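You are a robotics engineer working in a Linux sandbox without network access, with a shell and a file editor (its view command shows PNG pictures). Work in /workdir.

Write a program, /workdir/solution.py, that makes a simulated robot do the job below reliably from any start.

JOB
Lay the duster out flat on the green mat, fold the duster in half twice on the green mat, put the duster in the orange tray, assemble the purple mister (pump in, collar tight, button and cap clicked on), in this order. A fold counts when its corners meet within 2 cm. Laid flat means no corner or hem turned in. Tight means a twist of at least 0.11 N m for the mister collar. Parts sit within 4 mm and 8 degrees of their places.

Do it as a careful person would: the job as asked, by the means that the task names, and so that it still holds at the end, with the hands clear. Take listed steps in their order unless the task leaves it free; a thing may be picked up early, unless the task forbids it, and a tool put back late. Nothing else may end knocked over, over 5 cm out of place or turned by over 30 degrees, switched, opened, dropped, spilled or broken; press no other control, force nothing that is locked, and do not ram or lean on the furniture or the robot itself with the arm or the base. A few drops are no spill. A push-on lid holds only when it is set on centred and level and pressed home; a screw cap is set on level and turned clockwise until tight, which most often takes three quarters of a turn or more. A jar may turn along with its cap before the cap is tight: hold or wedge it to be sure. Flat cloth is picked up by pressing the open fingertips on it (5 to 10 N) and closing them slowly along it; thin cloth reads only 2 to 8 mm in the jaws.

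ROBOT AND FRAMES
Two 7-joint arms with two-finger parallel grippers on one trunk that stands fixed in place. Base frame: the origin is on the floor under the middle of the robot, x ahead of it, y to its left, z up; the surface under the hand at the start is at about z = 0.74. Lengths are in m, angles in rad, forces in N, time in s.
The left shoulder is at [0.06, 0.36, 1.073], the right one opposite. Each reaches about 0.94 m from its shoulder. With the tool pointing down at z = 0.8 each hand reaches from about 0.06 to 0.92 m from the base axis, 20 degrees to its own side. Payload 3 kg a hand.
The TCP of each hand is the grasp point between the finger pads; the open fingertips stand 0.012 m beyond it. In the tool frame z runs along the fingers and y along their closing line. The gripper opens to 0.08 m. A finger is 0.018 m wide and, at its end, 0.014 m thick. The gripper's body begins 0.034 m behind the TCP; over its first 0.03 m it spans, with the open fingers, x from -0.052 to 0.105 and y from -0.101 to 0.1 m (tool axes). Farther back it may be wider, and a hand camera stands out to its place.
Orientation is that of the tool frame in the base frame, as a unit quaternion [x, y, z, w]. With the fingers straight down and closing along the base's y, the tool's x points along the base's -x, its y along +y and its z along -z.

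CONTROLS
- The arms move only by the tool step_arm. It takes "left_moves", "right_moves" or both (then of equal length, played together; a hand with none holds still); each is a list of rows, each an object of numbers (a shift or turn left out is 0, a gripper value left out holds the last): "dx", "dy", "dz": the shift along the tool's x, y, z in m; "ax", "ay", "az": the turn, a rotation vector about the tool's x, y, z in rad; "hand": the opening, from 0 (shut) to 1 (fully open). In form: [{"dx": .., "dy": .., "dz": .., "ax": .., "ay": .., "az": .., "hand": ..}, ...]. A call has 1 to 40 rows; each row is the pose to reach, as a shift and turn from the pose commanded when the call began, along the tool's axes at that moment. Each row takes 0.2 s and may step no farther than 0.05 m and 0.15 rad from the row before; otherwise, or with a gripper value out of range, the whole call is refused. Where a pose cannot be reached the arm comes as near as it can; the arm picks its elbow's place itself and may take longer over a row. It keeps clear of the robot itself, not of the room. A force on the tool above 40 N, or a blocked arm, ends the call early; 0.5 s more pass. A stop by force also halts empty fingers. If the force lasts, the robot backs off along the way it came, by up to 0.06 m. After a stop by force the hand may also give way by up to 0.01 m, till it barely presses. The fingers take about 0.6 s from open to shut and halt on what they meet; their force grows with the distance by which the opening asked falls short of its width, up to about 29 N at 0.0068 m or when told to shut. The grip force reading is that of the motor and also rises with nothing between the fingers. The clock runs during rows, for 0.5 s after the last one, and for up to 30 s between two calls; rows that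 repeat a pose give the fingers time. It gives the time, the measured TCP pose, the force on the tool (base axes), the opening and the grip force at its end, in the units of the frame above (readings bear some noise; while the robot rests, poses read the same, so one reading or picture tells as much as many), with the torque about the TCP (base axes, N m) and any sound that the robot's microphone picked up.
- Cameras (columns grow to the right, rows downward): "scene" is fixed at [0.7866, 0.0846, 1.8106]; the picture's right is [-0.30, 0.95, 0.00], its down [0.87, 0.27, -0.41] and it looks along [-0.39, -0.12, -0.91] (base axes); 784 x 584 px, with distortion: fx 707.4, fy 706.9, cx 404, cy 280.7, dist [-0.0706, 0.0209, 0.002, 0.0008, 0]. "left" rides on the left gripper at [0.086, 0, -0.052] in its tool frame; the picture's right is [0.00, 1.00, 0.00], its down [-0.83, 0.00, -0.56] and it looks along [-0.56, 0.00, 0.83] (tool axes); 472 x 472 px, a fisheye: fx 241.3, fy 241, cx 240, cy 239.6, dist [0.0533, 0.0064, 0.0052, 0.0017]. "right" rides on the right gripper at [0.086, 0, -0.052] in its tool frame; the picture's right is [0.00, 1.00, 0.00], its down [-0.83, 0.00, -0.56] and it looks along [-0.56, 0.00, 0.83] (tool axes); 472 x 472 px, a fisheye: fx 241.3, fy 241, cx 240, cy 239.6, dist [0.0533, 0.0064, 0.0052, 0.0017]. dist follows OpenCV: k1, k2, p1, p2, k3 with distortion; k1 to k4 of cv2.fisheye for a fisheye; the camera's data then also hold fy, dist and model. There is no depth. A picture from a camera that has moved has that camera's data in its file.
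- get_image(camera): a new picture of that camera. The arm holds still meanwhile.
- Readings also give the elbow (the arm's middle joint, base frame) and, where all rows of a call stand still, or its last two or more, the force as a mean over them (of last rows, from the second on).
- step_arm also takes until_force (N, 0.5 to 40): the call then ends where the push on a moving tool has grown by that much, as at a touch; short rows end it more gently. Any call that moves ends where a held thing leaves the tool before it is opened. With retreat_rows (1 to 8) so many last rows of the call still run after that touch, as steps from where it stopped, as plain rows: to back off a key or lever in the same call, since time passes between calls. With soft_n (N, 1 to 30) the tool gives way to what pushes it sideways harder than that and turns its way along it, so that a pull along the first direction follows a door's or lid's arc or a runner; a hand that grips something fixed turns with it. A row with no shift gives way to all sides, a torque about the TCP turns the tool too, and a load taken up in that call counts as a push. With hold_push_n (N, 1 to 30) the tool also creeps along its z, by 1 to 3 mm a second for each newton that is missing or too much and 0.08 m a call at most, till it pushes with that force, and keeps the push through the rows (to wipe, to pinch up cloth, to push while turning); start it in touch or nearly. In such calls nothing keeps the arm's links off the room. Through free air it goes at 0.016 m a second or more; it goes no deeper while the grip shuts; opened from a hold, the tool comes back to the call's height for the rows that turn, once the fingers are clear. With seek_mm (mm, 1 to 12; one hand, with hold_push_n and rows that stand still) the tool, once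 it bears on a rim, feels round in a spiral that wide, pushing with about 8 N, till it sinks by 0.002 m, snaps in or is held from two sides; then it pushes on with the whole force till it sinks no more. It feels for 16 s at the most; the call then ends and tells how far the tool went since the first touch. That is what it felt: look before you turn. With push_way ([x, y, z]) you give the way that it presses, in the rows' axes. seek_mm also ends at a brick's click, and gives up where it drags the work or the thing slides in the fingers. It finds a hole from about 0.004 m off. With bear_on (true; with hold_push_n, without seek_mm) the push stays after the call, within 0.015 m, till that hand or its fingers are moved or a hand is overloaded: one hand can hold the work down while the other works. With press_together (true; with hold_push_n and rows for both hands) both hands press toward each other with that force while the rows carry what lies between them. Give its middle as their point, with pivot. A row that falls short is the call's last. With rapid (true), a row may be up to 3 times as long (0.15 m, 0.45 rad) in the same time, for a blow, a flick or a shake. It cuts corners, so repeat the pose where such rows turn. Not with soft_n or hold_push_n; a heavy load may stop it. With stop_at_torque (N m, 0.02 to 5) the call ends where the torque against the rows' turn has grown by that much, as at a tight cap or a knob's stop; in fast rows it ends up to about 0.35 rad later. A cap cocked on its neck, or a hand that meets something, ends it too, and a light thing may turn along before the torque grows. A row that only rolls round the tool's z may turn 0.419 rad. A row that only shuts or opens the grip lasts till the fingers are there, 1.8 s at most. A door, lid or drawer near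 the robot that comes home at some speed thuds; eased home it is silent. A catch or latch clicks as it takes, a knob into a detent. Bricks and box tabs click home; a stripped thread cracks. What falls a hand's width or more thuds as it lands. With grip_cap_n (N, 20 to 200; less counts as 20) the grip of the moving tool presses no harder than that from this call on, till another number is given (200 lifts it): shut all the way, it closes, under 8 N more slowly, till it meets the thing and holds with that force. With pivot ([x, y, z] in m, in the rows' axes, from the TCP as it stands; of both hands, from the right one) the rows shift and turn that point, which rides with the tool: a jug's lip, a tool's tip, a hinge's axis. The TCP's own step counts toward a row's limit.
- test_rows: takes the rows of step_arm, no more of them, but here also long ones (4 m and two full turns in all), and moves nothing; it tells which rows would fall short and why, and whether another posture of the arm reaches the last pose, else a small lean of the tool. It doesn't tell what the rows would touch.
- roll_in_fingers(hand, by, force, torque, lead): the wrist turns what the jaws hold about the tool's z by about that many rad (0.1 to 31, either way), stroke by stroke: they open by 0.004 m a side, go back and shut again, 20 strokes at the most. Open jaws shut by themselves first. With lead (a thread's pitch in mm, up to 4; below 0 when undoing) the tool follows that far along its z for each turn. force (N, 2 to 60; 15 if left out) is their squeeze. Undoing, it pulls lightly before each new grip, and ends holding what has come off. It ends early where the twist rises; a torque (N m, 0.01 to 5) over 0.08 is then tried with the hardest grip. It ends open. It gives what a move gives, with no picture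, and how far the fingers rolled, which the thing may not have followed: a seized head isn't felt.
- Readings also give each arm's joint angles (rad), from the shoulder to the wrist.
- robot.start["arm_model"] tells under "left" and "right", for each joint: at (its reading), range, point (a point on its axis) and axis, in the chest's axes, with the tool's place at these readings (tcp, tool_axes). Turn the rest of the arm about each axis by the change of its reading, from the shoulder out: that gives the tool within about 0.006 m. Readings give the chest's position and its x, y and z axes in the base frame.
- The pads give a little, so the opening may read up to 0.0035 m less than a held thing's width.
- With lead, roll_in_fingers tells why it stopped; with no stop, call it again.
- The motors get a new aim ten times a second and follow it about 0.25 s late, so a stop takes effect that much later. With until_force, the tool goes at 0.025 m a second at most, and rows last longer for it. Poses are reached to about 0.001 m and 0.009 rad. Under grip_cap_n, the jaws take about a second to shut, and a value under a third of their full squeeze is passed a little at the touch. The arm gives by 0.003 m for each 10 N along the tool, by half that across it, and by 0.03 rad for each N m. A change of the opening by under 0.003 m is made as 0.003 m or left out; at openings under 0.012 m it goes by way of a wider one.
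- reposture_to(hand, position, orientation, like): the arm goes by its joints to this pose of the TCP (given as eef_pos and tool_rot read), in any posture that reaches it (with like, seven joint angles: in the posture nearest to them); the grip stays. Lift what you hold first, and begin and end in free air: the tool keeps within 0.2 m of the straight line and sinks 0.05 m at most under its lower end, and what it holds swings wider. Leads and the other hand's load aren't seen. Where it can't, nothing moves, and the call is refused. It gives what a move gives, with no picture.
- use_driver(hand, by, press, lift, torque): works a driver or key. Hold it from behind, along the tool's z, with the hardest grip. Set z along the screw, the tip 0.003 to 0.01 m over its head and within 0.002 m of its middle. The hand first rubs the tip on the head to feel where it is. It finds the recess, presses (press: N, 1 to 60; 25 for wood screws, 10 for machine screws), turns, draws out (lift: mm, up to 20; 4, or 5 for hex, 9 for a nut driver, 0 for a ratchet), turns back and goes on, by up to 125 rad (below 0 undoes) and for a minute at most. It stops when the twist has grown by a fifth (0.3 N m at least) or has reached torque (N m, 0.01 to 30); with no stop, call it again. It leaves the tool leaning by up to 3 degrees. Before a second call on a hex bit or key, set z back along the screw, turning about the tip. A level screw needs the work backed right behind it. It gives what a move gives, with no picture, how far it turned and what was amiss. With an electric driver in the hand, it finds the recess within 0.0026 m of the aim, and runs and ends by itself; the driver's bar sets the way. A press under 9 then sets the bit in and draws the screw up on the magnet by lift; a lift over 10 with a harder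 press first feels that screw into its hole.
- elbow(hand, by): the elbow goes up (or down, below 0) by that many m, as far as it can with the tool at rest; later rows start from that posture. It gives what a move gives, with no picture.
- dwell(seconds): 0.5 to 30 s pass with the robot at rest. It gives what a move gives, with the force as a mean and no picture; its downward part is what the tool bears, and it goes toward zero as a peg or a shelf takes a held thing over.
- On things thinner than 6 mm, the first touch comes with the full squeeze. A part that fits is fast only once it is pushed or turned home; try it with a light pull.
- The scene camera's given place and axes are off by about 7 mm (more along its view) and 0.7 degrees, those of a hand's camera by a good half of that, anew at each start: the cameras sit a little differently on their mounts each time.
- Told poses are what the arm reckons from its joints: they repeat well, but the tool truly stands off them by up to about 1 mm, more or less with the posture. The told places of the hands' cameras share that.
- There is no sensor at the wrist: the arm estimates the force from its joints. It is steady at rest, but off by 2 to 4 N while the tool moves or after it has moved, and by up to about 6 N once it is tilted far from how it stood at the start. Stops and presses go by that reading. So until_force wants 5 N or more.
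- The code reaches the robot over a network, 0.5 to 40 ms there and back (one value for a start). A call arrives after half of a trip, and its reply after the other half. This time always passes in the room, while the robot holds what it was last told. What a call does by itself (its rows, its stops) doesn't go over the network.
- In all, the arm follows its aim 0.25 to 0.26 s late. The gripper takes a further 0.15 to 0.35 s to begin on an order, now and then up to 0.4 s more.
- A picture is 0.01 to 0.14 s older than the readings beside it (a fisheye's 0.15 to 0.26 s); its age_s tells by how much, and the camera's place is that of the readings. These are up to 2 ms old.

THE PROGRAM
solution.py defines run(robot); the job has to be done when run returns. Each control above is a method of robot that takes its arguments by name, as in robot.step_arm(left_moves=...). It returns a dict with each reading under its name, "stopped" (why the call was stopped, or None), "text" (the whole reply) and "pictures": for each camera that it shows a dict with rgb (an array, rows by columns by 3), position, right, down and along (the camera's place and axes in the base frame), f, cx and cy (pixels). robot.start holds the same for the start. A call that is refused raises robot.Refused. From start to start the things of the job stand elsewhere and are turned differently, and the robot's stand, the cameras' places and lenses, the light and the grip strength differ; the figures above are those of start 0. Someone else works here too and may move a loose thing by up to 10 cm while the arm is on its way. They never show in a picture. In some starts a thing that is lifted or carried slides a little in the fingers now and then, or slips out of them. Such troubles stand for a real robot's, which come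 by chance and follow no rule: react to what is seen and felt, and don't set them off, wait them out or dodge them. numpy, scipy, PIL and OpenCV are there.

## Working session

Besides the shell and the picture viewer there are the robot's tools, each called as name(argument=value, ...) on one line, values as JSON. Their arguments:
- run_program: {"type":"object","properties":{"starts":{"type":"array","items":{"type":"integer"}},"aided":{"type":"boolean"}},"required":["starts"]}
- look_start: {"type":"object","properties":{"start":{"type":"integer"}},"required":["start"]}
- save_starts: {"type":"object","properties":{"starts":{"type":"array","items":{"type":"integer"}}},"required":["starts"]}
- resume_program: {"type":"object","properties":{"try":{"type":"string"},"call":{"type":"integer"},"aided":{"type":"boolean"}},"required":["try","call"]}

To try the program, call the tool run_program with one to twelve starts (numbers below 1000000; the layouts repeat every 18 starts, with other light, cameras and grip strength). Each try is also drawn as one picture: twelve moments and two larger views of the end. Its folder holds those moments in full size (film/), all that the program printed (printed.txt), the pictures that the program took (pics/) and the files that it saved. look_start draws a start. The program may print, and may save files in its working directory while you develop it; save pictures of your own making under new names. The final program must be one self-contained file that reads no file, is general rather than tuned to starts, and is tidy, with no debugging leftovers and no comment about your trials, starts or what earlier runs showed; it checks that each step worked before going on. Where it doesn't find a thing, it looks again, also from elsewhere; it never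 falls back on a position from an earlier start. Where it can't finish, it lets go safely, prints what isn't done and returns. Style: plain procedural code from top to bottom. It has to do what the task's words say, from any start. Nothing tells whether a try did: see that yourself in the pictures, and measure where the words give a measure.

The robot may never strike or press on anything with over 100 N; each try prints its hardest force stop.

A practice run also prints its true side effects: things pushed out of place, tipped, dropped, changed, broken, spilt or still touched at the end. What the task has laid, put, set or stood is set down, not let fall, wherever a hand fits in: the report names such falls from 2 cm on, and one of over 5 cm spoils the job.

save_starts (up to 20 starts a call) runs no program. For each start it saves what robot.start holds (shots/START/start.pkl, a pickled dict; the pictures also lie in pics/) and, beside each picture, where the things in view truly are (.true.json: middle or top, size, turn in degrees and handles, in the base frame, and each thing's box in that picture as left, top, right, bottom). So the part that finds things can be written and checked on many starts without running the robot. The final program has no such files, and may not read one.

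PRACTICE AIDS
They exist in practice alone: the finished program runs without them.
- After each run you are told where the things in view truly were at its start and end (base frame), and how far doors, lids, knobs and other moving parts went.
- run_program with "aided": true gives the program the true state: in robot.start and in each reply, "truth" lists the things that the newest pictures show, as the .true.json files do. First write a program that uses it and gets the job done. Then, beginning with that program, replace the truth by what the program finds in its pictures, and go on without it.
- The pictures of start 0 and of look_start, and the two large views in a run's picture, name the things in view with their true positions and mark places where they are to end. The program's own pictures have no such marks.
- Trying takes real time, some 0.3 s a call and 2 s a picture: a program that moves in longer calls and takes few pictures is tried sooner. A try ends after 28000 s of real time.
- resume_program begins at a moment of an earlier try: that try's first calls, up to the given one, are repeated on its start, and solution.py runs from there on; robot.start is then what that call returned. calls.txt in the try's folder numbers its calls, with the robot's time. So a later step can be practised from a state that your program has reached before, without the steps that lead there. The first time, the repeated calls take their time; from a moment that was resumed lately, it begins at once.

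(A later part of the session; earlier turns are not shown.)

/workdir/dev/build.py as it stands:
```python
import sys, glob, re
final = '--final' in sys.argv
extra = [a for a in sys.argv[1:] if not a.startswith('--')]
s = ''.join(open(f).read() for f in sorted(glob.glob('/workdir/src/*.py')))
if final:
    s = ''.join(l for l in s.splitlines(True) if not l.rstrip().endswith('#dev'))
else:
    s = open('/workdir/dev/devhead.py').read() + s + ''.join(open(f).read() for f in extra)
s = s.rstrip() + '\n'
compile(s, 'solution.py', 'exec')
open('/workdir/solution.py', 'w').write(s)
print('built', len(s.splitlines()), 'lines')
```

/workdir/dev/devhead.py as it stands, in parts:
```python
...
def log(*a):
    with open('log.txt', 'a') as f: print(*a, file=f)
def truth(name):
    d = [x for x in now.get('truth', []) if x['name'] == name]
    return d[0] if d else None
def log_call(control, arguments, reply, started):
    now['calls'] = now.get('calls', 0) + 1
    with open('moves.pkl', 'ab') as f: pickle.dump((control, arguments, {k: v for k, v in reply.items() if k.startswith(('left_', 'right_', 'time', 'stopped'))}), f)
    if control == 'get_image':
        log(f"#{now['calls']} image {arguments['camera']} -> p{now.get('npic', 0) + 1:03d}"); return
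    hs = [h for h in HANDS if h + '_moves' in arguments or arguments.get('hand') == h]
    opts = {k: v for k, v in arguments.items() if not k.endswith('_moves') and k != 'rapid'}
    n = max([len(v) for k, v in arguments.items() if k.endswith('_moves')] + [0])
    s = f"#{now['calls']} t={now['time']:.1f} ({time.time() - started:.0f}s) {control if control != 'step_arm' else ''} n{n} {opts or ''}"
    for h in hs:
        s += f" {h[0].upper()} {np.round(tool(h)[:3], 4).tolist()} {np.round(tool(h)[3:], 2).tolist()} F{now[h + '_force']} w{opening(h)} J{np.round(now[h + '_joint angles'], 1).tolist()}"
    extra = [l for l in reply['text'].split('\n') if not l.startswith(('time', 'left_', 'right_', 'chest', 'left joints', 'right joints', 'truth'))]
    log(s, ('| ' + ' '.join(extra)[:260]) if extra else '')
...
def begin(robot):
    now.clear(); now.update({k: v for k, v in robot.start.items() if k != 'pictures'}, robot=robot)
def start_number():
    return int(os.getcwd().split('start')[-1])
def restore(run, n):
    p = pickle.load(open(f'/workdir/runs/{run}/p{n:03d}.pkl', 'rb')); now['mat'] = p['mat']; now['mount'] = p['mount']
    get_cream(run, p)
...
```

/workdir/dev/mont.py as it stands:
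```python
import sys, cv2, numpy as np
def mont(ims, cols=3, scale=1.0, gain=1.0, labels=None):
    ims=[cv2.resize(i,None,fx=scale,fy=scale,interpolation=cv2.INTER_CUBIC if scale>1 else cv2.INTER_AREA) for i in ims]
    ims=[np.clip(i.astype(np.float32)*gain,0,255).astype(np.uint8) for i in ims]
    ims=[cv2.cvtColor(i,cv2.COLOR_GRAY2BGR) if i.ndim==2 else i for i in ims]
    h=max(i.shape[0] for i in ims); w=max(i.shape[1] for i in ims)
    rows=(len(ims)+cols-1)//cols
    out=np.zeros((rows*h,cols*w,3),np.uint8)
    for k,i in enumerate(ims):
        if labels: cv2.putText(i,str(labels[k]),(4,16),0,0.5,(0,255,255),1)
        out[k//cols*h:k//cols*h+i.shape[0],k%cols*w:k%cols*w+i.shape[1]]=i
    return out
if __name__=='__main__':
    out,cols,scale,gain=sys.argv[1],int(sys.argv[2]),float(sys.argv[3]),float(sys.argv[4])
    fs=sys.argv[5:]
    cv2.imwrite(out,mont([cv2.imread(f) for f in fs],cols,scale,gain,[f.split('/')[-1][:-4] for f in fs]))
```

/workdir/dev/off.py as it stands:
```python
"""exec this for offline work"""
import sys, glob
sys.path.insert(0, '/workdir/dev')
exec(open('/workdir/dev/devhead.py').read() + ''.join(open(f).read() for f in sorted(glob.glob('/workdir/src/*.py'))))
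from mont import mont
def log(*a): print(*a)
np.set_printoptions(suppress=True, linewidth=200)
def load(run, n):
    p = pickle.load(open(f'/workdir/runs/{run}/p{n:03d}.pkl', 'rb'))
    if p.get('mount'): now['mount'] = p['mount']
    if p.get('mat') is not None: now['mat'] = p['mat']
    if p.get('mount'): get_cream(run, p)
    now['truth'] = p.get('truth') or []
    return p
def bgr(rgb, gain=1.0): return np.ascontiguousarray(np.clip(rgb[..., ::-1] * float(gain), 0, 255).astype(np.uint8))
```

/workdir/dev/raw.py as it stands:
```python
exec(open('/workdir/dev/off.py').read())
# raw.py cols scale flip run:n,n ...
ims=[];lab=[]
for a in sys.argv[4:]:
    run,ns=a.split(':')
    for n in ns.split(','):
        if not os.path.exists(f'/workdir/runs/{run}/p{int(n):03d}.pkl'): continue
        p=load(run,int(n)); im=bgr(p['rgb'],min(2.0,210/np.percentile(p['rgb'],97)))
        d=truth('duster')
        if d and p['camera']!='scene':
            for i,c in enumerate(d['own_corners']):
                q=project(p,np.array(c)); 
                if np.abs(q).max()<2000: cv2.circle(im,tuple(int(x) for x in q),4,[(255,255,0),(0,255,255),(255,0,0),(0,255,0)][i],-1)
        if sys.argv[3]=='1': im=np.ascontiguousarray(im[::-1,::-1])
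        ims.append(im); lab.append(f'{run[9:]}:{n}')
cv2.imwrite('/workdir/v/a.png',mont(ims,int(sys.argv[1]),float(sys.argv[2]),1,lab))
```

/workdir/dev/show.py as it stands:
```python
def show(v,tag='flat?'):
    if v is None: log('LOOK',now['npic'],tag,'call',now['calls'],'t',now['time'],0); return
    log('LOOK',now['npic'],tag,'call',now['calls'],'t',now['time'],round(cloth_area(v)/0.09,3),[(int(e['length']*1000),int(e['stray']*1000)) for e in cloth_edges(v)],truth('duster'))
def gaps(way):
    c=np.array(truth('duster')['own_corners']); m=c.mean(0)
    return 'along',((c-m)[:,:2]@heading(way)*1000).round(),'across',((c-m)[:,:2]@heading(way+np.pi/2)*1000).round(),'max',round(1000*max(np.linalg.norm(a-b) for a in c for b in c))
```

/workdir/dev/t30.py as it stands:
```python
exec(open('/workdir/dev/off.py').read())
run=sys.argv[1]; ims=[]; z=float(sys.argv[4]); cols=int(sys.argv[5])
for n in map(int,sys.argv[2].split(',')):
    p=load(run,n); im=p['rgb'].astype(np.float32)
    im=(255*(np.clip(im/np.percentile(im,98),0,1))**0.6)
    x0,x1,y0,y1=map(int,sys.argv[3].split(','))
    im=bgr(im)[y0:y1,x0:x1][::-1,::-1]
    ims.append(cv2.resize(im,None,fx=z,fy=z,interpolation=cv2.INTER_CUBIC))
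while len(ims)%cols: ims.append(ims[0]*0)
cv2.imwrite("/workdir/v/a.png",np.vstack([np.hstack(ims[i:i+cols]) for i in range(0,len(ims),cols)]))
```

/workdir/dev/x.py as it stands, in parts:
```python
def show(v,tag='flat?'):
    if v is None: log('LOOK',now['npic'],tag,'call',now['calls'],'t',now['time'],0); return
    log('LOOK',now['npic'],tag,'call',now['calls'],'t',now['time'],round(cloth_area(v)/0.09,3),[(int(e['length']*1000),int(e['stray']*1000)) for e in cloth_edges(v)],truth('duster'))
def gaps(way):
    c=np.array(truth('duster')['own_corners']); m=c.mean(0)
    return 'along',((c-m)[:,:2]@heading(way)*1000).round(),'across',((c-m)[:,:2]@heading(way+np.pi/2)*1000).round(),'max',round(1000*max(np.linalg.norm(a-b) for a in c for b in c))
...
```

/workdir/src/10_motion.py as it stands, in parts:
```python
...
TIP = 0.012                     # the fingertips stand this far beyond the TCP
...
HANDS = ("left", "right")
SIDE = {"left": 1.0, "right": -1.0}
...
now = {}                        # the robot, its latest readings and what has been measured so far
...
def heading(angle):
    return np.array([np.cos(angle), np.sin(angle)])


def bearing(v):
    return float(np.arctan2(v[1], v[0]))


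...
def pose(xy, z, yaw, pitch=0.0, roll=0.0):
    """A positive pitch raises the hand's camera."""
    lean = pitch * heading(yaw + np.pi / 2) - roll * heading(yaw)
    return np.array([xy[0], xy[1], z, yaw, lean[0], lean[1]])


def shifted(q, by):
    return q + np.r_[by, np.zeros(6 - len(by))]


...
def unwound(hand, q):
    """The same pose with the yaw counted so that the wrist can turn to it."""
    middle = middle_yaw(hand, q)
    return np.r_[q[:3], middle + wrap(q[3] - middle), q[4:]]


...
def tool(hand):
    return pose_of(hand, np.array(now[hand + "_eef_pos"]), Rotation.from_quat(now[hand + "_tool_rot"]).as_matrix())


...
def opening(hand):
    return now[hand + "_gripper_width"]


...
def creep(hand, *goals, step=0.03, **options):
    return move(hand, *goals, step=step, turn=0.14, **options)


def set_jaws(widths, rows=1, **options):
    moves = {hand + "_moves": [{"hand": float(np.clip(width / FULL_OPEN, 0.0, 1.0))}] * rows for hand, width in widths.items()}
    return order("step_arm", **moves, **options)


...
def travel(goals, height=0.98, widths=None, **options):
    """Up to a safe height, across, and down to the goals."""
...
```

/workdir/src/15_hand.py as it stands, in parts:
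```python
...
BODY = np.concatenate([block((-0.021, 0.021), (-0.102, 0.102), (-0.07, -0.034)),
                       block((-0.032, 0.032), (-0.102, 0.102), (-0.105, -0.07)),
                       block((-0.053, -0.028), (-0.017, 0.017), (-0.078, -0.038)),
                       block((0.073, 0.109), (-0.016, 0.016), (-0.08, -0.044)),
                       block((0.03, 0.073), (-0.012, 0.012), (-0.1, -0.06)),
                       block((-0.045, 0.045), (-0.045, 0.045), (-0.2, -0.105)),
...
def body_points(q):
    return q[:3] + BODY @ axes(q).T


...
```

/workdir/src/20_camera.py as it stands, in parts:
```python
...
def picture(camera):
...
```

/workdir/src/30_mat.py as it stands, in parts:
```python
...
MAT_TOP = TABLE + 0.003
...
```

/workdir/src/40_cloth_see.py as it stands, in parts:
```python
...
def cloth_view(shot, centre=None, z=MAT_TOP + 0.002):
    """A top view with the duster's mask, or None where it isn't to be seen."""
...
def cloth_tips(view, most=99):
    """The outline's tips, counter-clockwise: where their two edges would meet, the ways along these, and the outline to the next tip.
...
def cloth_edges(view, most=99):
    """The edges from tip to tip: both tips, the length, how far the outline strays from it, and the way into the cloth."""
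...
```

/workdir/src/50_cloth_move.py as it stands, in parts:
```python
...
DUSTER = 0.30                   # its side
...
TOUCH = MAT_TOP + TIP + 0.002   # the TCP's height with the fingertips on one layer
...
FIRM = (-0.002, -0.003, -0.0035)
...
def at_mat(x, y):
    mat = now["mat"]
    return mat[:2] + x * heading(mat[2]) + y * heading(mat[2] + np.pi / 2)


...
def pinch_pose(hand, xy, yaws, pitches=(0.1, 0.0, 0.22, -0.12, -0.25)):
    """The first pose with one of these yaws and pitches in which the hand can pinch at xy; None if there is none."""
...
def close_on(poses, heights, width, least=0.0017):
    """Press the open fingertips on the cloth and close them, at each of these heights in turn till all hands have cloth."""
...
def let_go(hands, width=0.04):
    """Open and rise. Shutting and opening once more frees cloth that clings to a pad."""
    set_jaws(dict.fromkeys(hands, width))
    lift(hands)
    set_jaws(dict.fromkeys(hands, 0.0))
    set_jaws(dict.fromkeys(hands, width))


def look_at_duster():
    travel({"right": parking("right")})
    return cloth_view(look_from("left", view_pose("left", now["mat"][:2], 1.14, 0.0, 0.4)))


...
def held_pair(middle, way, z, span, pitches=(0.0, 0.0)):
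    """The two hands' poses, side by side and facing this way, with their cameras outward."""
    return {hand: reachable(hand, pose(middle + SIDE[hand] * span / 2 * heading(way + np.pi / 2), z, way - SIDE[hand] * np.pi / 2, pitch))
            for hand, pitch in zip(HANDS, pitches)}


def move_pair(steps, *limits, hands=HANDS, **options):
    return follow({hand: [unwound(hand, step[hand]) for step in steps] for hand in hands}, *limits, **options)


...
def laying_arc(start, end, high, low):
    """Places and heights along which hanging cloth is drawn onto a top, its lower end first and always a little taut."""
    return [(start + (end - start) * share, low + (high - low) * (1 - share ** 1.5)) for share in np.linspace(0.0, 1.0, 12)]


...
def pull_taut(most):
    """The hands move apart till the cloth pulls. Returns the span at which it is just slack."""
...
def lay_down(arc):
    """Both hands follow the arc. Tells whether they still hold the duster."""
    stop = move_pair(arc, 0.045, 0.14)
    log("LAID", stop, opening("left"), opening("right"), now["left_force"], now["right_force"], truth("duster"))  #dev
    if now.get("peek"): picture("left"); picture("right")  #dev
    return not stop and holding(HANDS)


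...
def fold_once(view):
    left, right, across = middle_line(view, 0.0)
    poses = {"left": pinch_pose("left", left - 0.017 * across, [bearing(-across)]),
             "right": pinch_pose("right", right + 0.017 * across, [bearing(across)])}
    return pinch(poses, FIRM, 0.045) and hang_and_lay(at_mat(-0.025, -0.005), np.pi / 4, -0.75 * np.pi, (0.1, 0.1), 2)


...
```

View /workdir/v/a.png

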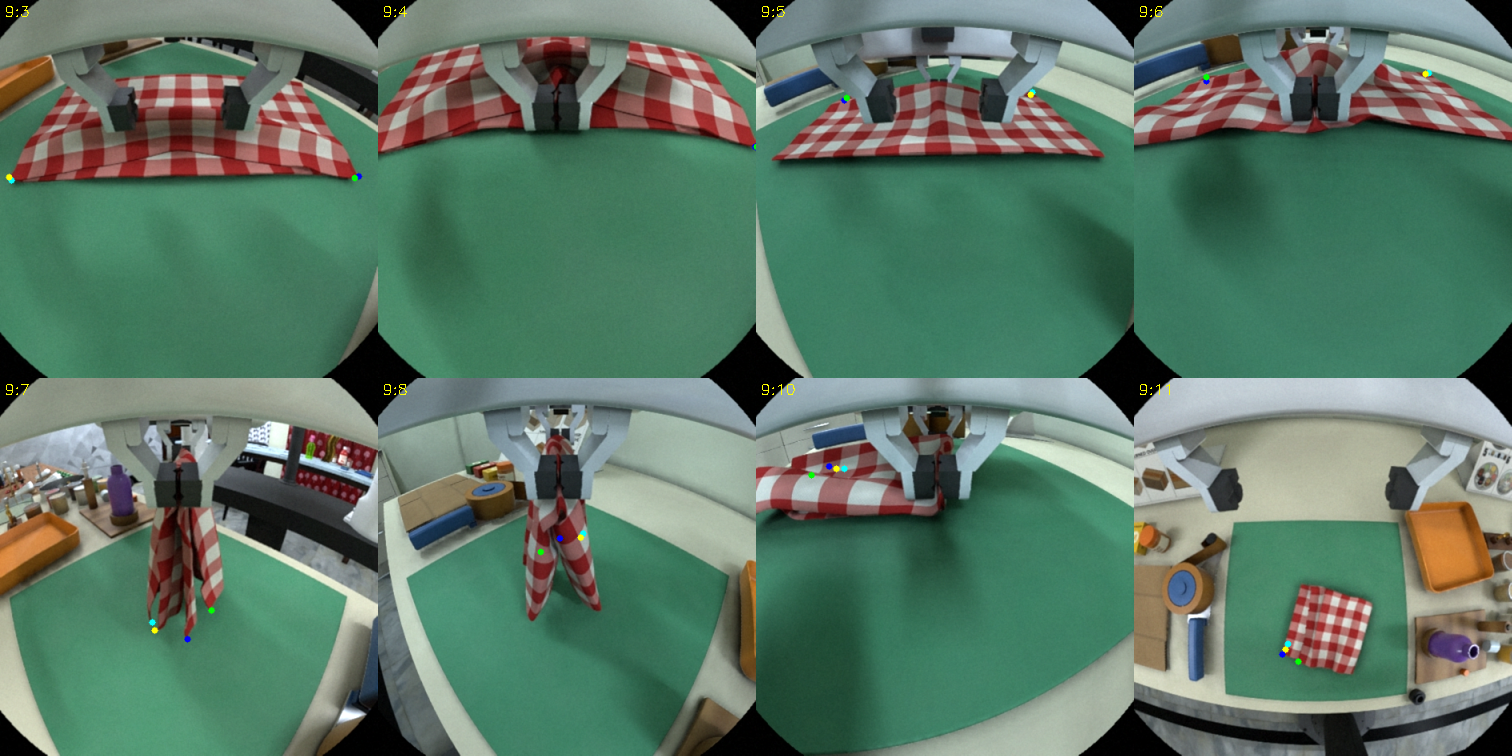

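```bash
cd /workdir
cat > dev/e36.py <<'EOF'
def quick(robot):
    begin(robot); restore('050_start%d'%start_number(),12)
    now['tray']=(np.array([0.7646,-0.209]),0.157); now['bottle']=np.array([0.5408,-0.1372,0.874,0.0,0.0,1.0])
    v=cloth_view(picture('left')); show(v)
    fold_once(v)
    v=look_at_duster(); show(v,'fold1')
    return v
SQUEEZE = 0.02
def tip_near(hand, spot, within=0.03):
    view = cloth_view(picture(hand))
    tips = [] if view is None else [tip for tip in cloth_tips(view) if np.linalg.norm(tip["at"] - spot) < within]
    log("TIP", now["npic"], hand, spot, [(t["at"], round(t["angle"], 2), round(t["blunt"], 4)) for t in tips], truth("duster"))
    return min(tips, key=lambda tip: np.linalg.norm(tip["at"] - spot), default=None)
def fold_again(view):
    edge = max(cloth_edges(view, 4), key=lambda edge: np.cos(edge["inward"] + np.pi / 4))
    facing = edge["inward"]
    tips = dict(zip(HANDS, edge["tips"]))
    inward = {hand: facing - SIDE[hand] * np.pi / 4 for hand in HANDS}
    poses = {hand: pinch_pose(hand, tips[hand]["at"] + SQUEEZE * heading(inward[hand]), [inward[hand]], (0.0, 0.1, 0.2)) for hand in HANDS}
    log("POSES", poses)
    travel({"left": shifted(poses["left"], np.r_[0.14 * heading(facing + np.pi / 2), 0.06]), "right": shifted(poses["right"], [0, 0, 0.04])}, widths=dict.fromkeys(HANDS, 0.072), rest=1)
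    creep("right", shifted(poses["right"], [0, 0, 0.012]))
    if not close_on({"right": shifted(poses["right"], [0, 0, -0.001])}, FIRM, 0.072):
        return False
    picture("right")
    creep("right", shifted(tool("right"), [0, 0, 0.008]), unwound("right", pose(poses["right"][:2], TOUCH + 0.01, facing + np.pi / 2 + 0.4, -0.4)))
    q = pinch_pose("left", poses["left"][:2], [inward["left"]], (-0.1,))
    log("COME", creep("left", shifted(q, [0, 0, 0.03]), rest=2))
    tip = tip_near("left", tips["left"]["at"]) or tips["left"]
    q = pinch_pose("left", tip["at"] + SQUEEZE * heading(inward["left"]), [inward["left"]], (-0.1,))
    creep("left", shifted(q, [0, 0, 0.012]))
    if not close_on({"left": shifted(q, [0, 0, -0.001])}, FIRM, 0.072):
        return False
    picture("left"); log("NECK", now["npic"], opening("left"), opening("right"), truth("duster"))
    middle = at_mat(np.clip(now["tray"][0][0] - now["mat"][0] - 0.17, -0.03, 0.05), -0.02)
    way = bearing(now["tray"][0] - middle) + np.pi / 4
    ahead, pitches = heading(way), (-0.28, -0.28)
    line = (tool("left") - tool("right"))[:2]
    centre, span = tool("right")[:2] + line / 2, np.linalg.norm(line) - 0.003
    hang = MAT_TOP + TIP + DUSTER - 0.02
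    steps = [held_pair(centre + by * heading(facing), facing, z, span, pitches) for by, z in ((0.0, TOUCH + 0.02), (0.03, TOUCH + 0.1), (0.1, hang - 0.05))]
    steps += [held_pair(middle - 0.13 * ahead, way, hang + 0.03, span, pitches)]
    if move_pair(steps, 0.04, 0.14, rest=2):
        return False
    span = pull_taut(span + 0.02) + 0.002
    picture("left"); log("HANGS", now["npic"], opening("left"), opening("right"), truth("duster"))
    arc = [held_pair(place, way, z, span, pitches) for place, z in laying_arc(middle - 0.13 * ahead, middle + 0.145 * ahead, hang, TOUCH + 0.095)]
    top = held_pair(middle + 0.075 * ahead, way, TOUCH + 0.11, span, pitches)
    if not lay_down(arc + [top]):
        return False
    tip = tip_near("left", middle + 0.075 * (heading(way + np.pi / 2) - ahead), 0.06)
    if tip is None:
        return False
    way = (bearing(tip["behind"]) + bearing(tip["ahead"]) + np.pi / 2) / 2
    log("WAY", way, bearing(ahead))
    grip = tip["at"] + SQUEEZE * heading(way - np.pi / 4)
    end = grip - span / 2 * heading(way + np.pi / 2)
    start = (top["left"] + top["right"])[:2] / 2
    arc = [held_pair(start + (end - start) * share, way, TOUCH + 0.008 + 0.102 * (1 - share ** 1.3), span, pitches) for share in np.linspace(0.1, 1.0, 10)]
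    if not lay_down(arc):
        return False
    set_jaws({"right": 0.05})
    creep("right", shifted(tool("right"), [0, 0, 0.04]), shifted(tool("right"), np.r_[-0.1 * heading(way + np.pi / 2), 0.14]))
    creep("left", unwound("left", pose(grip, TOUCH + 0.005, way - np.pi / 4, -0.1)))
    picture("left"); log("SET", now["npic"], *gaps(way), truth("duster"))
    let_go(["left"], 0.06)
    return True
def run(robot):
    v=quick(robot); now['peek']=1
    if not fold_again(v):
        log('RESULT MISS fold2'); picture('left'); return
    v=look_at_duster(); show(v,'fold2')
    log('RESULT fold2',now['npic'],'call',now['calls'],*gaps(bearing(now['tray'][0]-now['mat'][:2])+np.pi/4))
EOF
cat dev/show.py dev/mh.py dev/e36.py > dev/x.py; python3 dev/build.py dev/x.py; cat dev/st.py
cat > dev/f3.sh <<'EOF'
cd /workdir; r=$1; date; python3 dev/st.py $r c | sed -n '/fold1/,$p' | cut -c1-330;  python3 dev/raw.py 4 0.8 1 $r:${2:-3,4,5,6,7,8,10,11}
EOF
```

```text
built 1918 lines
import re,sys
for l in open(f'/workdir/runs/{sys.argv[1]}/log.txt'):
    if l.startswith('#') and '|' not in l: continue
    m=re.search(r"'own_corners': (\[\[.*?\]\])",l)
    if l.startswith('#'): l=l[:l.index(')')+1]+l[l.index('|'):]
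    print(l.split("{'name'")[0].strip()[:170], m.group(1) if m and len(sys.argv)>2 else '')
```

resume_program(try="050_start9", call=153, aided=true)

```text
start 9: the program crashed; ended at 283 s after 35 calls; force stops 3, the hardest at 40 N; side effects: duster is still touched; picture: runs/070_start9/film.png
truly, at the start (base frame, m): duster middle [0.632, 0.084, 0.76], its own corners [[0.596, 0.028, 0.744], [0.551, 0.072, 0.774], [0.686, 0.109, 0.744], [0.741, 0.04, 0.744]], 24% lying open; green mat top [0.625, 0.118, 0.743], turned 90.0 degrees; duster tray top [0.766, -0.209, 0.744], turned -81.0 degrees; mister pump middle [0.559, -0.285, 0.817], turned -90.0 degrees; mister collar middle [0.422, -0.099, 0.752], turned 136.0 degrees; spray button middle [0.459, -0.221, 0.756], turned 178.0 degrees; mister cap middle [0.508, -0.305, 0.762], turned -110.0 degrees; salt pot middle [0.555, -0.375, 0.767], turned 90.0 degrees; turmeric pot middle [0.475, -0.375, 0.767], turned 90.0 degrees; coriander pot middle [0.635, -0.375, 0.767], turned 90.0 degrees; pepper pot middle [0.555, -0.457, 0.767], turned 90.0 degrees; cardamom pot middle [0.475, -0.457, 0.767], turned 90.0 degrees; mister bottle middle [0.54, -0.138, 0.81], turned -90.0 degrees; chilli pot middle [0.635, -0.457, 0.767], turned 90.0 degrees; mister board middle [0.525, -0.2, 0.786], turned -90.0 degrees; cumin pot middle [0.715, -0.375, 0.767], turned 90.0 degrees
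truly, at the end (base frame, m): duster middle [0.593, 0.131, 0.751], its own corners [[0.741, 0.071, 0.746], [0.744, 0.063, 0.749], [0.537, 0.271, 0.744], [0.531, 0.281, 0.748]], 48% lying open; green mat top [0.625, 0.118, 0.743], turned 90.0 degrees; duster tray top [0.766, -0.209, 0.744], turned -81.0 degrees; mister pump middle [0.559, -0.285, 0.817], turned -90.0 degrees; mister collar middle [0.422, -0.099, 0.752], turned 136.0 degrees; spray button middle [0.459, -0.221, 0.756], turned 178.0 degrees; mister cap middle [0.508, -0.305, 0.762], turned -110.0 degrees; blue tape gun middle [0.618, 0.384, 0.769], turned 0.0 degrees; brown carton right top flap middle [0.67, 0.54, 0.744], turned to -0.0 degrees (shut 90.0, open 0.0); mango pickle tub middle [0.772, 0.517, 0.774], turned -90.0 degrees; brown carton right wall middle [0.585, 0.54, 0.744], turned to 2.0 degrees (shut 90.0, open 0.0); brown carton back top flap middle [0.674, 0.57, 0.751], turned to 0.0 degrees (shut 90.0, open 0.0); brown carton back wall middle [0.585, 0.57, 0.751], turned to 178.0 degrees (shut 90.0, open 0.0); brown carton right bottom flap middle [0.5, 0.54, 0.744], turned to -0.0 degrees (shut 90.0, open 0.0); brown carton back bottom flap middle [0.496, 0.57, 0.751], turned to 0.0 degrees (shut 90.0, open 0.0); turmeric packet middle [0.785, 0.603, 0.758], turned -93.0 degrees
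truly, parts that move: brown carton right wall turns from 90 (shut) to 0 (open) degrees: 2 at the start, 2 to 2 on the way, 2 at the end; brown carton right top flap turns from 90 (shut) to 0 (open) degrees: -0 at the start, -0 to -0 on the way, -0 at the end; brown carton right bottom flap turns from 90 (shut) to 0 (open) degrees: -0 at the start, -0 to -0 on the way, -0 at the end; brown carton back wall turns from 90 (shut) to 0 (open) degrees: 178 at the start, 178 to 178 on the way, 178 at the end; brown carton back bottom flap turns from 90 (shut) to 0 (open) degrees: 0 at the start, 0 to 0 on the way, 0 at the end; brown carton back top flap turns from 90 (shut) to 0 (open) degrees: 0 at the start, 0 to 0 on the way, 0 at the end
Traceback (most recent call last):
  File "solution.py", line 1915, in run
    if not fold_again(v):
           ~~~~~~~~~~^^^
  File "solution.py", line 1873, in fold_again
    log("COME", creep("left", shifted(q, [0, 0, 0.03]), rest=2))
                              ~~~~~~~^^^^^^^^^^^^^^^^^
  File "solution.py", line 91, in shifted
    return q + np.r_[by, np.zeros(6 - len(by))]
           ~~^~~~~~~~~~~~~~~~~~~~~~~~~~~~~~~~~~
TypeError: unsupported operand type(s) for +: 'NoneType' and 'float'
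```

```bash
cd /workdir; dev/f3.sh 070_start9 3,4,5,6,9,10,12,13
```

```text
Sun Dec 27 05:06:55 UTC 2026
LOOK 2 fold1 call 22 t 265.4 0.519 [(154, 3), (304, 2), (152, 2), (305, 3)] [[0.761, 0.069, 0.748], [0.759, 0.064, 0.748], [0.55, 0.276, 0.744], [0.551, 0.274, 0.749]]
POSES {'left': array([ 5.49208532e-01,  2.59912423e-01,  7.57000000e-01, -1.57295288e+00, 
9.99997675e-02, -2.15655345e-04]), 'right': array([ 0.46094756,  0.17203131,  0.757     , -0.00215656,  0.        , 
0.        ])} 
#28 t=275.8 (2s)| stops so far: 1, the hardest at 40 N stopped in row 1 (right hand): the force on the tool passed its limit at 40 N (the readings are from after the stop 
#29 t=276.7 (2s)| stops so far: 1, the hardest at 40 N 
#30 t=277.6 (3s)| stops so far: 2, the hardest at 40 N stopped in row 1 (right hand): the force on the tool passed its limit at 40 N (the readings are from after the stop 
#31 t=278.6 (1s)| stops so far: 2, the hardest at 40 N 
#32 t=280.0 (4s)| stops so far: 3, the hardest at 40 N stopped in row 1 (right hand): the force on the tool passed its limit at 40 N (the readings are from after the stop 
#33 t=280.7 (2s)| stops so far: 3, the hardest at 40 N 
PINCH -0.002 [('right', 0.7551, 0.0027, -2.0)] 
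#35 t=283.2 (9s)| stops so far: 3, the hardest at 40 N 
```

View /workdir/v/a.png

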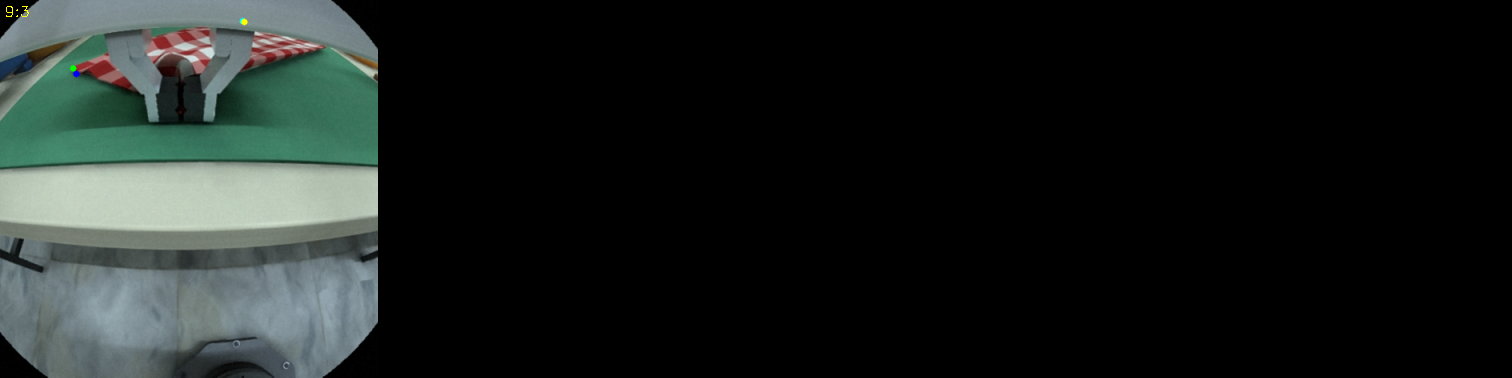

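```bash
cd /workdir; python3 - <<'EOF'
import pickle
for n in (2,3):
    p=pickle.load(open(f'runs/070_start9/p{n:03d}.pkl','rb'))
    t=[x for x in p['truth'] if x['name']=='duster'][0]; print(t['corners'],t['own_corners'],p['tool'])
EOF
grep -E "^#(2[5-9]|3[0-5])" runs/070_start9/log.txt | cut -c1-200; python3 dev/t30.py 070_start9 3 130,330,60,200 4 1; cp v/a.png v/b.png; ls runs/055_start9/*.pkl | tail -8; python3 dev/raw.py 4 0.8 1 055_start9:11,12,13,14,15
```

```text
[[0.447, 0.172, 0.751], [0.659, -0.038, 0.751], [0.761, 0.069, 0.748], [0.55, 0.276, 0.744]] [[0.761, 0.069, 0.748], [0.759, 0.064, 0.748], [0.55, 0.276, 0.744], [0.551, 0.274, 0.749]] [ 0.6826      0.118       1.0578      0.00203252 -0.01443984  0.36379864]
[[0.452, 0.172, 0.751], [0.652, -0.036, 0.75], [0.757, 0.068, 0.749], [0.542, 0.271, 0.748]] [[0.757, 0.068, 0.749], [0.756, 0.064, 0.748], [0.538, 0.267, 0.744], [0.542, 0.271, 0.748]] [ 4.60200000e-01  1.72000000e-01  7.55100000e-01 -5.99998200e-03
 -5.99994400e-06 -1.99998133e-03]
#25 t=272.6 (1s)  n4  L [0.6482, 0.3582, 0.8175] [-1.58, 0.09, 0.01] F[1.1, 0.4, 0.3] w0.072 J[0.0, 0.5, -0.0, 2.1, -0.2, 0.6, -1.4] R [0.461, 0.1723, 0.7973] [-0.0, 0.01, 0.0] F[-0.6, 0.3, -0.9] w0.0
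#26 t=273.3 (1s)  n1  R [0.4616, 0.1732, 0.7691] [-0.0, -0.0, -0.0] F[-0.5, 0.4, -1.0] w0.0714 J[0.9, 0.8, 0.0, 1.7, -0.0, 0.6, 0.9] 
#27 t=274.9 (2s)  n5  R [0.4603, 0.1712, 0.7551] [-0.0, -0.0, -0.0] F[0.2, 1.0, 2.1] w0.071 J[0.9, 0.8, 0.0, 1.7, -0.0, 0.6, 0.9] 
#28 t=275.8 (2s)  n1  R [0.4601, 0.1729, 0.7554] [-0.0, 0.0, 0.01] F[-0.6, 0.7, -1.2] w0.0498 J[0.9, 0.8, 0.0, 1.7, -0.0, 0.6, 0.9] | stops so far: 1, the hardest at 40 N stopped in row 1 (right hand)
#29 t=276.7 (2s)  n2  R [0.461, 0.1719, 0.7553] [-0.0, 0.0, -0.0] F[-1.9, 0.1, 0.6] w0.0522 J[0.9, 0.8, 0.0, 1.7, -0.0, 0.6, 0.9] | stops so far: 1, the hardest at 40 N
#30 t=277.6 (3s)  n1  R [0.4613, 0.1716, 0.7555] [0.0, 0.0, -0.0] F[-0.2, 0.1, -1.7] w0.0462 J[0.9, 0.8, 0.0, 1.7, -0.0, 0.6, 0.9] | stops so far: 2, the hardest at 40 N stopped in row 1 (right hand):
#31 t=278.6 (1s)  n2  R [0.4614, 0.1714, 0.7551] [0.0, 0.0, -0.0] F[-0.9, -0.4, 0.4] w0.0466 J[0.9, 0.8, 0.0, 1.7, -0.0, 0.6, 0.9] | stops so far: 2, the hardest at 40 N
#32 t=280.0 (4s)  n1  R [0.4603, 0.1715, 0.755] [-0.01, -0.0, -0.0] F[1.1, 0.0, -1.8] w0.0027 J[0.9, 0.8, 0.0, 1.7, -0.0, 0.6, 0.9] | stops so far: 3, the hardest at 40 N stopped in row 1 (right hand)
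#33 t=280.7 (2s)  n1  R [0.4602, 0.172, 0.7551] [-0.01, -0.0, -0.0] F[1.0, -0.3, -2.0] w0.0027 J[0.9, 0.8, 0.0, 1.7, -0.0, 0.6, 0.9] | stops so far: 3, the hardest at 40 N
#34 image right -> p003
#35 t=283.2 (9s)  n10  R [0.4615, 0.1716, 0.7674] [1.19, 0.37, -0.15] F[0.5, -0.6, -0.6] w0.0027 J[0.6, 0.8, 0.3, 2.0, -0.4, 0.1, -0.0] | stops so far: 3, the hardest at 40 N
runs/055_start9/p005.pkl
runs/055_start9/p006.pkl
runs/055_start9/p007.pkl
runs/055_start9/p008.pkl
runs/055_start9/p009.pkl
runs/055_start9/p010.pkl
runs/055_start9/p011.pkl
runs/055_start9/p012.pkl
```

View /workdir/v/a.png

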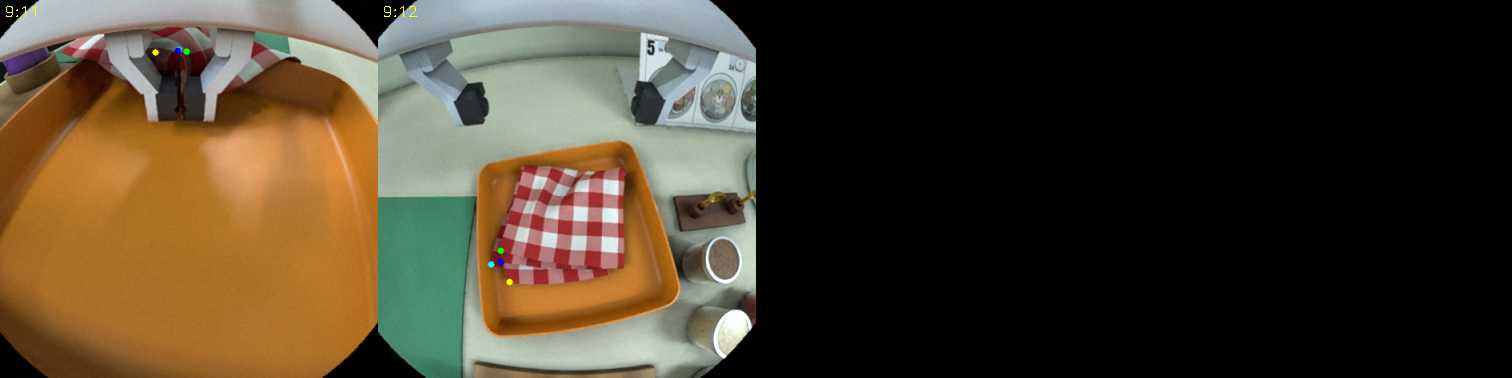

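```bash
cd /workdir; python3 - <<'EOF'
s=open('dev/e36.py').read()
a=s.index('    poses = {hand: pinch_pose(hand, tips'); b=s.index('    middle = at_mat(np.clip')
s=s[:a]+'''    poses = {hand: pinch_pose(hand, tips[hand]["at"] + SQUEEZE * heading(inward[hand]), [inward[hand]], (0.08, 0.2)) for hand in HANDS}
    travel({"left": shifted(poses["left"], [0, 0, 0.04]), "right": shifted(poses["right"], np.r_[-0.14 * heading(facing + np.pi / 2), 0.14])}, widths=dict.fromkeys(HANDS, 0.072), rest=1)
    creep("left", shifted(poses["left"], [0, 0, 0.012]))
    if not close_on({"left": shifted(poses["left"], [0, 0, -0.0005])}, FIRM, 0.072):
        return False
    picture("left"); log("NECK", now["npic"], tips["left"]["at"], tool("left")[:3], truth("duster"))
    creep("left", shifted(tool("left"), [0, 0, 0.008]), unwound("left", pose(poses["left"][:2], TOUCH + 0.022, facing - np.pi / 2 - 0.4, -0.45)))
    log("COME", creep("right", shifted(poses["right"], np.r_[-0.03 * heading(inward["right"]), 0.04]), rest=2))
    tip = tip_near("right", tips["right"]["at"], 0.04) or tips["right"]
    turn = bearing(tip["ahead"] + tip["behind"])
    q = pinch_pose("right", tip["at"] + SQUEEZE * heading(turn), [inward["right"]], (0.05,))
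    log("COME", turn, inward, creep("right", shifted(q, [0, 0, 0.02]), shifted(q, [0, 0, 0.012])))
    if not close_on({"right": shifted(q, [0, 0, -0.0005])}, FIRM, 0.072):
        return False
    picture("right"); log("NECK", now["npic"], opening("left"), opening("right"), truth("duster"))
'''+s[b:]
open('dev/e36.py','w').write(s)
EOF
cat dev/show.py dev/mh.py dev/e36.py > dev/x.py; python3 dev/build.py dev/x.py; sed -i "s/| cut -c1-330;/| grep -v 'N *\$' | cut -c1-330;/" dev/f3.sh; cat dev/f3.sh
```

```text
built 1917 lines
cd /workdir; r=$1; date; python3 dev/st.py $r c | sed -n '/fold1/,$p' | grep -v 'N *$' | cut -c1-330;  python3 dev/raw.py 4 0.8 1 $r:${2:-3,4,5,6,7,8,10,11}
```

resume_program(try="050_start9", call=153, aided=true)

```text
start 9: the program ran to its end; ended at 294 s after 49 calls; force stops 1, the hardest at 40 N; side effects: duster is still touched; picture: runs/071_start9/film.png
truly, at the start (base frame, m): duster middle [0.632, 0.084, 0.76], its own corners [[0.596, 0.028, 0.744], [0.551, 0.072, 0.774], [0.686, 0.109, 0.744], [0.741, 0.04, 0.744]], 24% lying open; green mat top [0.625, 0.118, 0.743], turned 90.0 degrees; duster tray top [0.766, -0.209, 0.744], turned -81.0 degrees; mister pump middle [0.559, -0.285, 0.817], turned -90.0 degrees; mister collar middle [0.422, -0.099, 0.752], turned 136.0 degrees; spray button middle [0.459, -0.221, 0.756], turned 178.0 degrees; mister cap middle [0.508, -0.305, 0.762], turned -110.0 degrees; salt pot middle [0.555, -0.375, 0.767], turned 90.0 degrees; turmeric pot middle [0.475, -0.375, 0.767], turned 90.0 degrees; coriander pot middle [0.635, -0.375, 0.767], turned 90.0 degrees; pepper pot middle [0.555, -0.457, 0.767], turned 90.0 degrees; cardamom pot middle [0.475,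 -0.457, 0.767], turned 90.0 degrees; mister bottle middle [0.54, -0.138, 0.81], turned -90.0 degrees; chilli pot middle [0.635, -0.457, 0.767], turned 90.0 degrees; mister board middle [0.525, -0.2, 0.786], turned -90.0 degrees; cumin pot middle [0.715, -0.375, 0.767], turned 90.0 degrees
truly, at the end (base frame, m): duster middle [0.591, 0.141, 0.755], its own corners [[0.744, 0.099, 0.749], [0.741, 0.093, 0.748], [0.55, 0.26, 0.769], [0.55, 0.259, 0.774]], 45% lying open; green mat top [0.625, 0.118, 0.743], turned 90.0 degrees; duster tray top [0.766, -0.209, 0.744], turned -81.0 degrees; mister pump middle [0.559, -0.285, 0.817], turned -90.0 degrees; mister collar middle [0.422, -0.099, 0.752], turned 136.0 degrees; spray button middle [0.459, -0.221, 0.756], turned 178.0 degrees; mister cap middle [0.508, -0.305, 0.762], turned -110.0 degrees; blue tape gun middle [0.618, 0.384, 0.769], turned 0.0 degrees; brown carton right wall middle [0.585, 0.54, 0.744], turned to 2.0 degrees (shut 90.0, open 0.0); brown carton right bottom flap middle [0.5, 0.54, 0.744], turned to -0.0 degrees (shut 90.0, open 0.0); brown carton right top flap middle [0.67, 0.54, 0.744], turned to -0.0 degrees (shut 90.0, open 0.0); brown carton back wall middle [0.585, 0.57, 0.751], turned to 178.0 degrees (shut 90.0, open 0.0); brown carton back bottom flap middle [0.496, 0.57, 0.751], turned to 0.0 degrees (shut 90.0, open 0.0); mister bottle middle [0.54, -0.138, 0.81], turned -90.0 degrees; brown carton back top flap middle [0.674, 0.57, 0.751], turned to 0.0 degrees (shut 90.0, open 0.0); mister board middle [0.525, -0.2, 0.786], turned -90.0 degrees
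truly, parts that move: brown carton right wall turns from 90 (shut) to 0 (open) degrees: 2 at the start, 2 to 2 on the way, 2 at the end; brown carton right top flap turns from 90 (shut) to 0 (open) degrees: -0 at the start, -0 to -0 on the way, -0 at the end; brown carton right bottom flap turns from 90 (shut) to 0 (open) degrees: -0 at the start, -0 to -0 on the way, -0 at the end; brown carton back wall turns from 90 (shut) to 0 (open) degrees: 178 at the start, 178 to 178 on the way, 178 at the end; brown carton back bottom flap turns from 90 (shut) to 0 (open) degrees: 0 at the start, 0 to 0 on the way, 0 at the end; brown carton back top flap turns from 90 (shut) to 0 (open) degrees: 0 at the start, 0 to 0 on the way, 0 at the end
```

```bash
cd /workdir; dev/f3.sh 071_start9 3,4,5,6,9,10,12,13
```

```text
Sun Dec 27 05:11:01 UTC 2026
LOOK 2 fold1 call 22 t 263.6 0.521 [(306, 2), (154, 4), (306, 2), (152, 2)] [[0.762, 0.068, 0.748], [0.759, 0.062, 0.748], [0.551, 0.274, 0.744], [0.552, 0.274, 0.749]]
#28 t=273.5 (6s)| stops so far: 1, the hardest at 40 N stopped in row 1 (left hand): the force on the tool passed its limit at 40 N (the readings are from after the stop) 
PINCH -0.002 [('left', 0.7557, 0.0026, 0.2)] 
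NECK 3 [0.54989145 0.27933455] [0.5499 0.2594 0.7557] [[0.76, 0.073, 0.748], [0.758, 0.066, 0.748], [0.549, 0.263, 0.747], [0.55, 0.263, 0.752]]
COME None 
TIP 4 right [0.44148456 0.1723706 ] [(array([0.45102456, 0.20739323]), 1.13, np.float64(0.0037))] [[0.744, 0.099, 0.749], [0.741, 0.093, 0.748], [0.55, 0.26, 0.769], [0.55, 0.259, 0.774]]
#34 t=280.4 (2s)| right hand out of reach, approached as far as the arm can: row 1 (row 1: the arm would meet the other arm; short by 0.012 m and 0.0 rad) stops so far: 1 
COME -0.4095934973299281 {'left': -1.5774960240248195, 'right': -0.0066996972299229185} out of reach 
#35 t=281.1 (2s)| right hand out of reach, approached as far as the arm can: row 1 (row 1: the arm would meet the other arm; short by 0.005 m and 0.0 rad) stops so far: 1 
#36 t=281.8 (2s)| right hand out of reach, approached as far as the arm can: row 1 (row 1: the arm would meet the other arm; short by 0.005 m and 0.0 rad) stops so far: 1 
#37 t=282.6 (2s)| right hand out of reach, approached as far as the arm can: row 1 (row 1: the arm would meet the other arm; short by 0.005 m and 0.0 rad) stops so far: 1 
PINCH -0.002 [('right', 0.7918, 0.0, -1.3)] 
#40 t=285.9 (2s)| right hand out of reach, approached as far as the arm can: row 1 (row 1: the arm would meet the other arm; short by 0.005 m and 0.0 rad) stops so far: 1 
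#41 t=286.6 (2s)| right hand out of reach, approached as far as the arm can: row 1 (row 1: the arm would meet the other arm; short by 0.005 m and 0.0 rad) stops so far: 1 
#42 t=287.3 (3s)| right hand out of reach, approached as far as the arm can: row 1 (row 1: the arm would meet the other arm; short by 0.005 m and 0.0 rad) stops so far: 1 
PINCH -0.003 [('right', 0.7918, 0.0, -1.3)] 
#45 t=290.9 (3s)| right hand out of reach, approached as far as the arm can: row 1 (row 1: the arm would meet the other arm; short by 0.005 m and 0.0 rad) stops so far: 1 
#46 t=291.6 (2s)| right hand out of reach, approached as far as the arm can: row 1 (row 1: the arm would meet the other arm; short by 0.005 m and 0.0 rad) stops so far: 1 
#47 t=292.3 (2s)| right hand out of reach, approached as far as the arm can: row 1 (row 1: the arm would meet the other arm; short by 0.005 m and 0.0 rad) stops so far: 1 
PINCH -0.0035 [('right', 0.7918, 0.0, -1.3)] 
RESULT MISS fold2 
```

View /workdir/v/a.png

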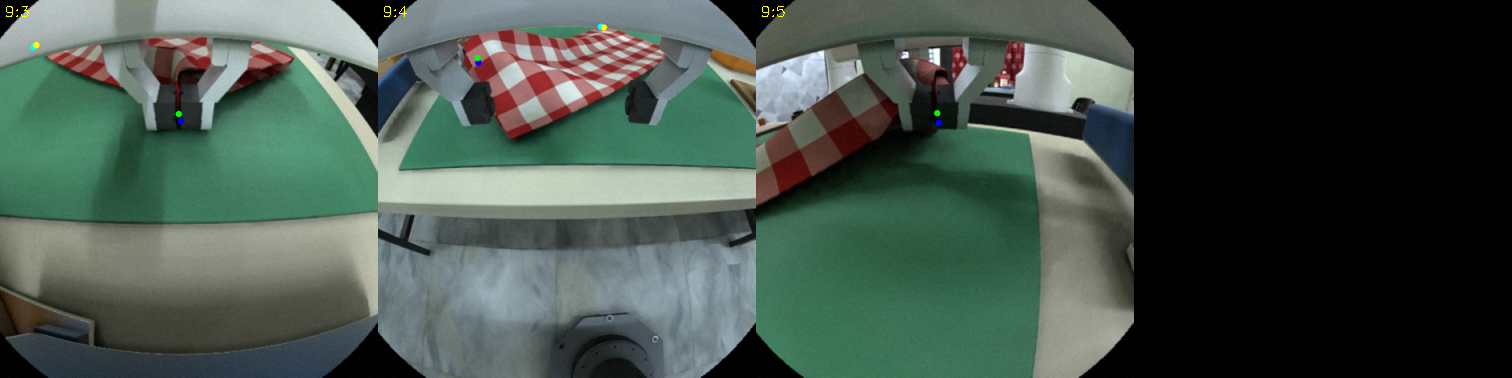

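```bash
cd /workdir; python3 - <<'EOF'
import pickle
for n in (2,3,4):
    p=pickle.load(open(f'runs/071_start9/p{n:03d}.pkl','rb'))
    t=[x for x in p['truth'] if x['name']=='duster'][0]; print(t['corners'],t['own_corners'],p['tool'].round(3))
print(t)
EOF
cat > dev/k4.py <<'EOF'
exec(open('/workdir/dev/off.py').read())
import glob
from scipy.spatial import cKDTree
for f in sorted(glob.glob('/workdir/runs/0[5-7]*_start9/moves.pkl')):
    run=f.split('/')[-2]; L=[l for l in open(f.replace('moves.pkl','log.txt')) if l.startswith('#')]
    with open(f,'rb') as h:
        k=0; last=None
        while True:
            try: c,a,r=pickle.load(h)
            except EOFError: break
            l=L[k] if k<len(L) else ''; k+=1
            if 'other arm' in l:
                now.update(r); ql,qr=tool('left'),tool('right')
                A,B=body_points(ql),body_points(qr); d,i=cKDTree(B).query(A); j=d.argmin()
                key=np.round(np.r_[ql[:3],qr[:3]],2).tolist()
                if key!=last: print(run,k,'tcp',round(np.linalg.norm((ql-qr)[:3]),3),'gap',round(d[j],3),BODY[j].round(3),BODY[i[j]].round(3),ql[3:].round(2),qr[3:].round(2))
                last=key
EOF
python3 dev/k4.py
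```

```text
[[0.449, 0.172, 0.753], [0.659, -0.038, 0.753], [0.762, 0.068, 0.748], [0.552, 0.274, 0.749]] [[0.762, 0.068, 0.748], [0.759, 0.062, 0.748], [0.551, 0.274, 0.744], [0.552, 0.274, 0.749]] [ 0.683  0.118  1.059  0.002 -0.008  0.36 ]
[[0.451, 0.176, 0.752], [0.661, -0.036, 0.754], [0.76, 0.073, 0.748], [0.549, 0.263, 0.747]] [[0.76, 0.073, 0.748], [0.758, 0.066, 0.748], [0.549, 0.263, 0.747], [0.55, 0.263, 0.752]] [ 5.500e-01  2.590e-01  7.560e-01 -1.575e+00  8.100e-02  1.000e-03]
[[0.447, 0.207, 0.751], [0.647, -0.013, 0.753], [0.744, 0.099, 0.749], [0.526, 0.261, 0.782]] [[0.744, 0.099, 0.749], [0.741, 0.093, 0.748], [0.55, 0.26, 0.769], [0.55, 0.259, 0.774]] [ 0.432  0.172  0.797 -0.006  0.002  0.08 ]
{'name': 'duster', 'centre': [0.591, 0.141, 0.755], 'corners': [[0.447, 0.207, 0.751], [0.647, -0.013, 0.753], [0.744, 0.099, 0.749], [0.526, 0.261, 0.782]], 'top_z': 0.804, 'own_corners': [[0.744, 0.099, 0.749], [0.741, 0.093, 0.748], [0.55, 0.26, 0.769], [0.55, 0.259, 0.774]], 'lies_open': 0.45}
050_start9 98 tcp 0.207 gap 0.001 [-0.004 -0.102 -0.034] [-0.045 -0.036 -0.174] [ 0.   -0.01  0.36] [ 1.33 -0.08  0.01]
057_start9 30 tcp 0.158 gap 0.048 [-0.053  0.017 -0.038] [-0.07 -0.03 -0.1 ] [-2.36 -0.34  0.34] [ 0.77 -0.13  0.13]
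060_start9 41 tcp 0.112 gap 0.032 [-0.07 -0.03 -0.1 ] [-0.053  0.017 -0.054] [-2.35 -0.17  0.17] [ 0.79  0.23 -0.23]
060_start9 48 tcp 0.189 gap 0.002 [-0.021 -0.093 -0.034] [-0.045 -0.018 -0.2  ] [-1.2  -0.01  0.  ] [ 0.79  0.23 -0.23]
060_start9 53 tcp 0.187 gap 0.001 [-0.004 -0.102 -0.034] [-0.045  0.    -0.2  ] [-1.2  -0.01  0.  ] [ 0.8   0.23 -0.24]
062_start9 46 tcp 0.171 gap 0.063 [-0.07 -0.03 -0.14] [-0.053  0.017 -0.038] [-2.37 -0.2   0.21] [ 0.77  0.22 -0.24]
067_start9 39 tcp 0.155 gap 0.059 [-0.07 -0.03 -0.1 ] [-0.053  0.017 -0.07 ] [-2.37 -0.14  0.14] [ 0.77  0.08 -0.07]
071_start9 34 tcp 0.134 gap 0.035 [-0.07  -0.046 -0.1  ] [-0.032  0.102 -0.105] [-2.76 -0.17  0.42] [-0.   -0.    0.07]
```

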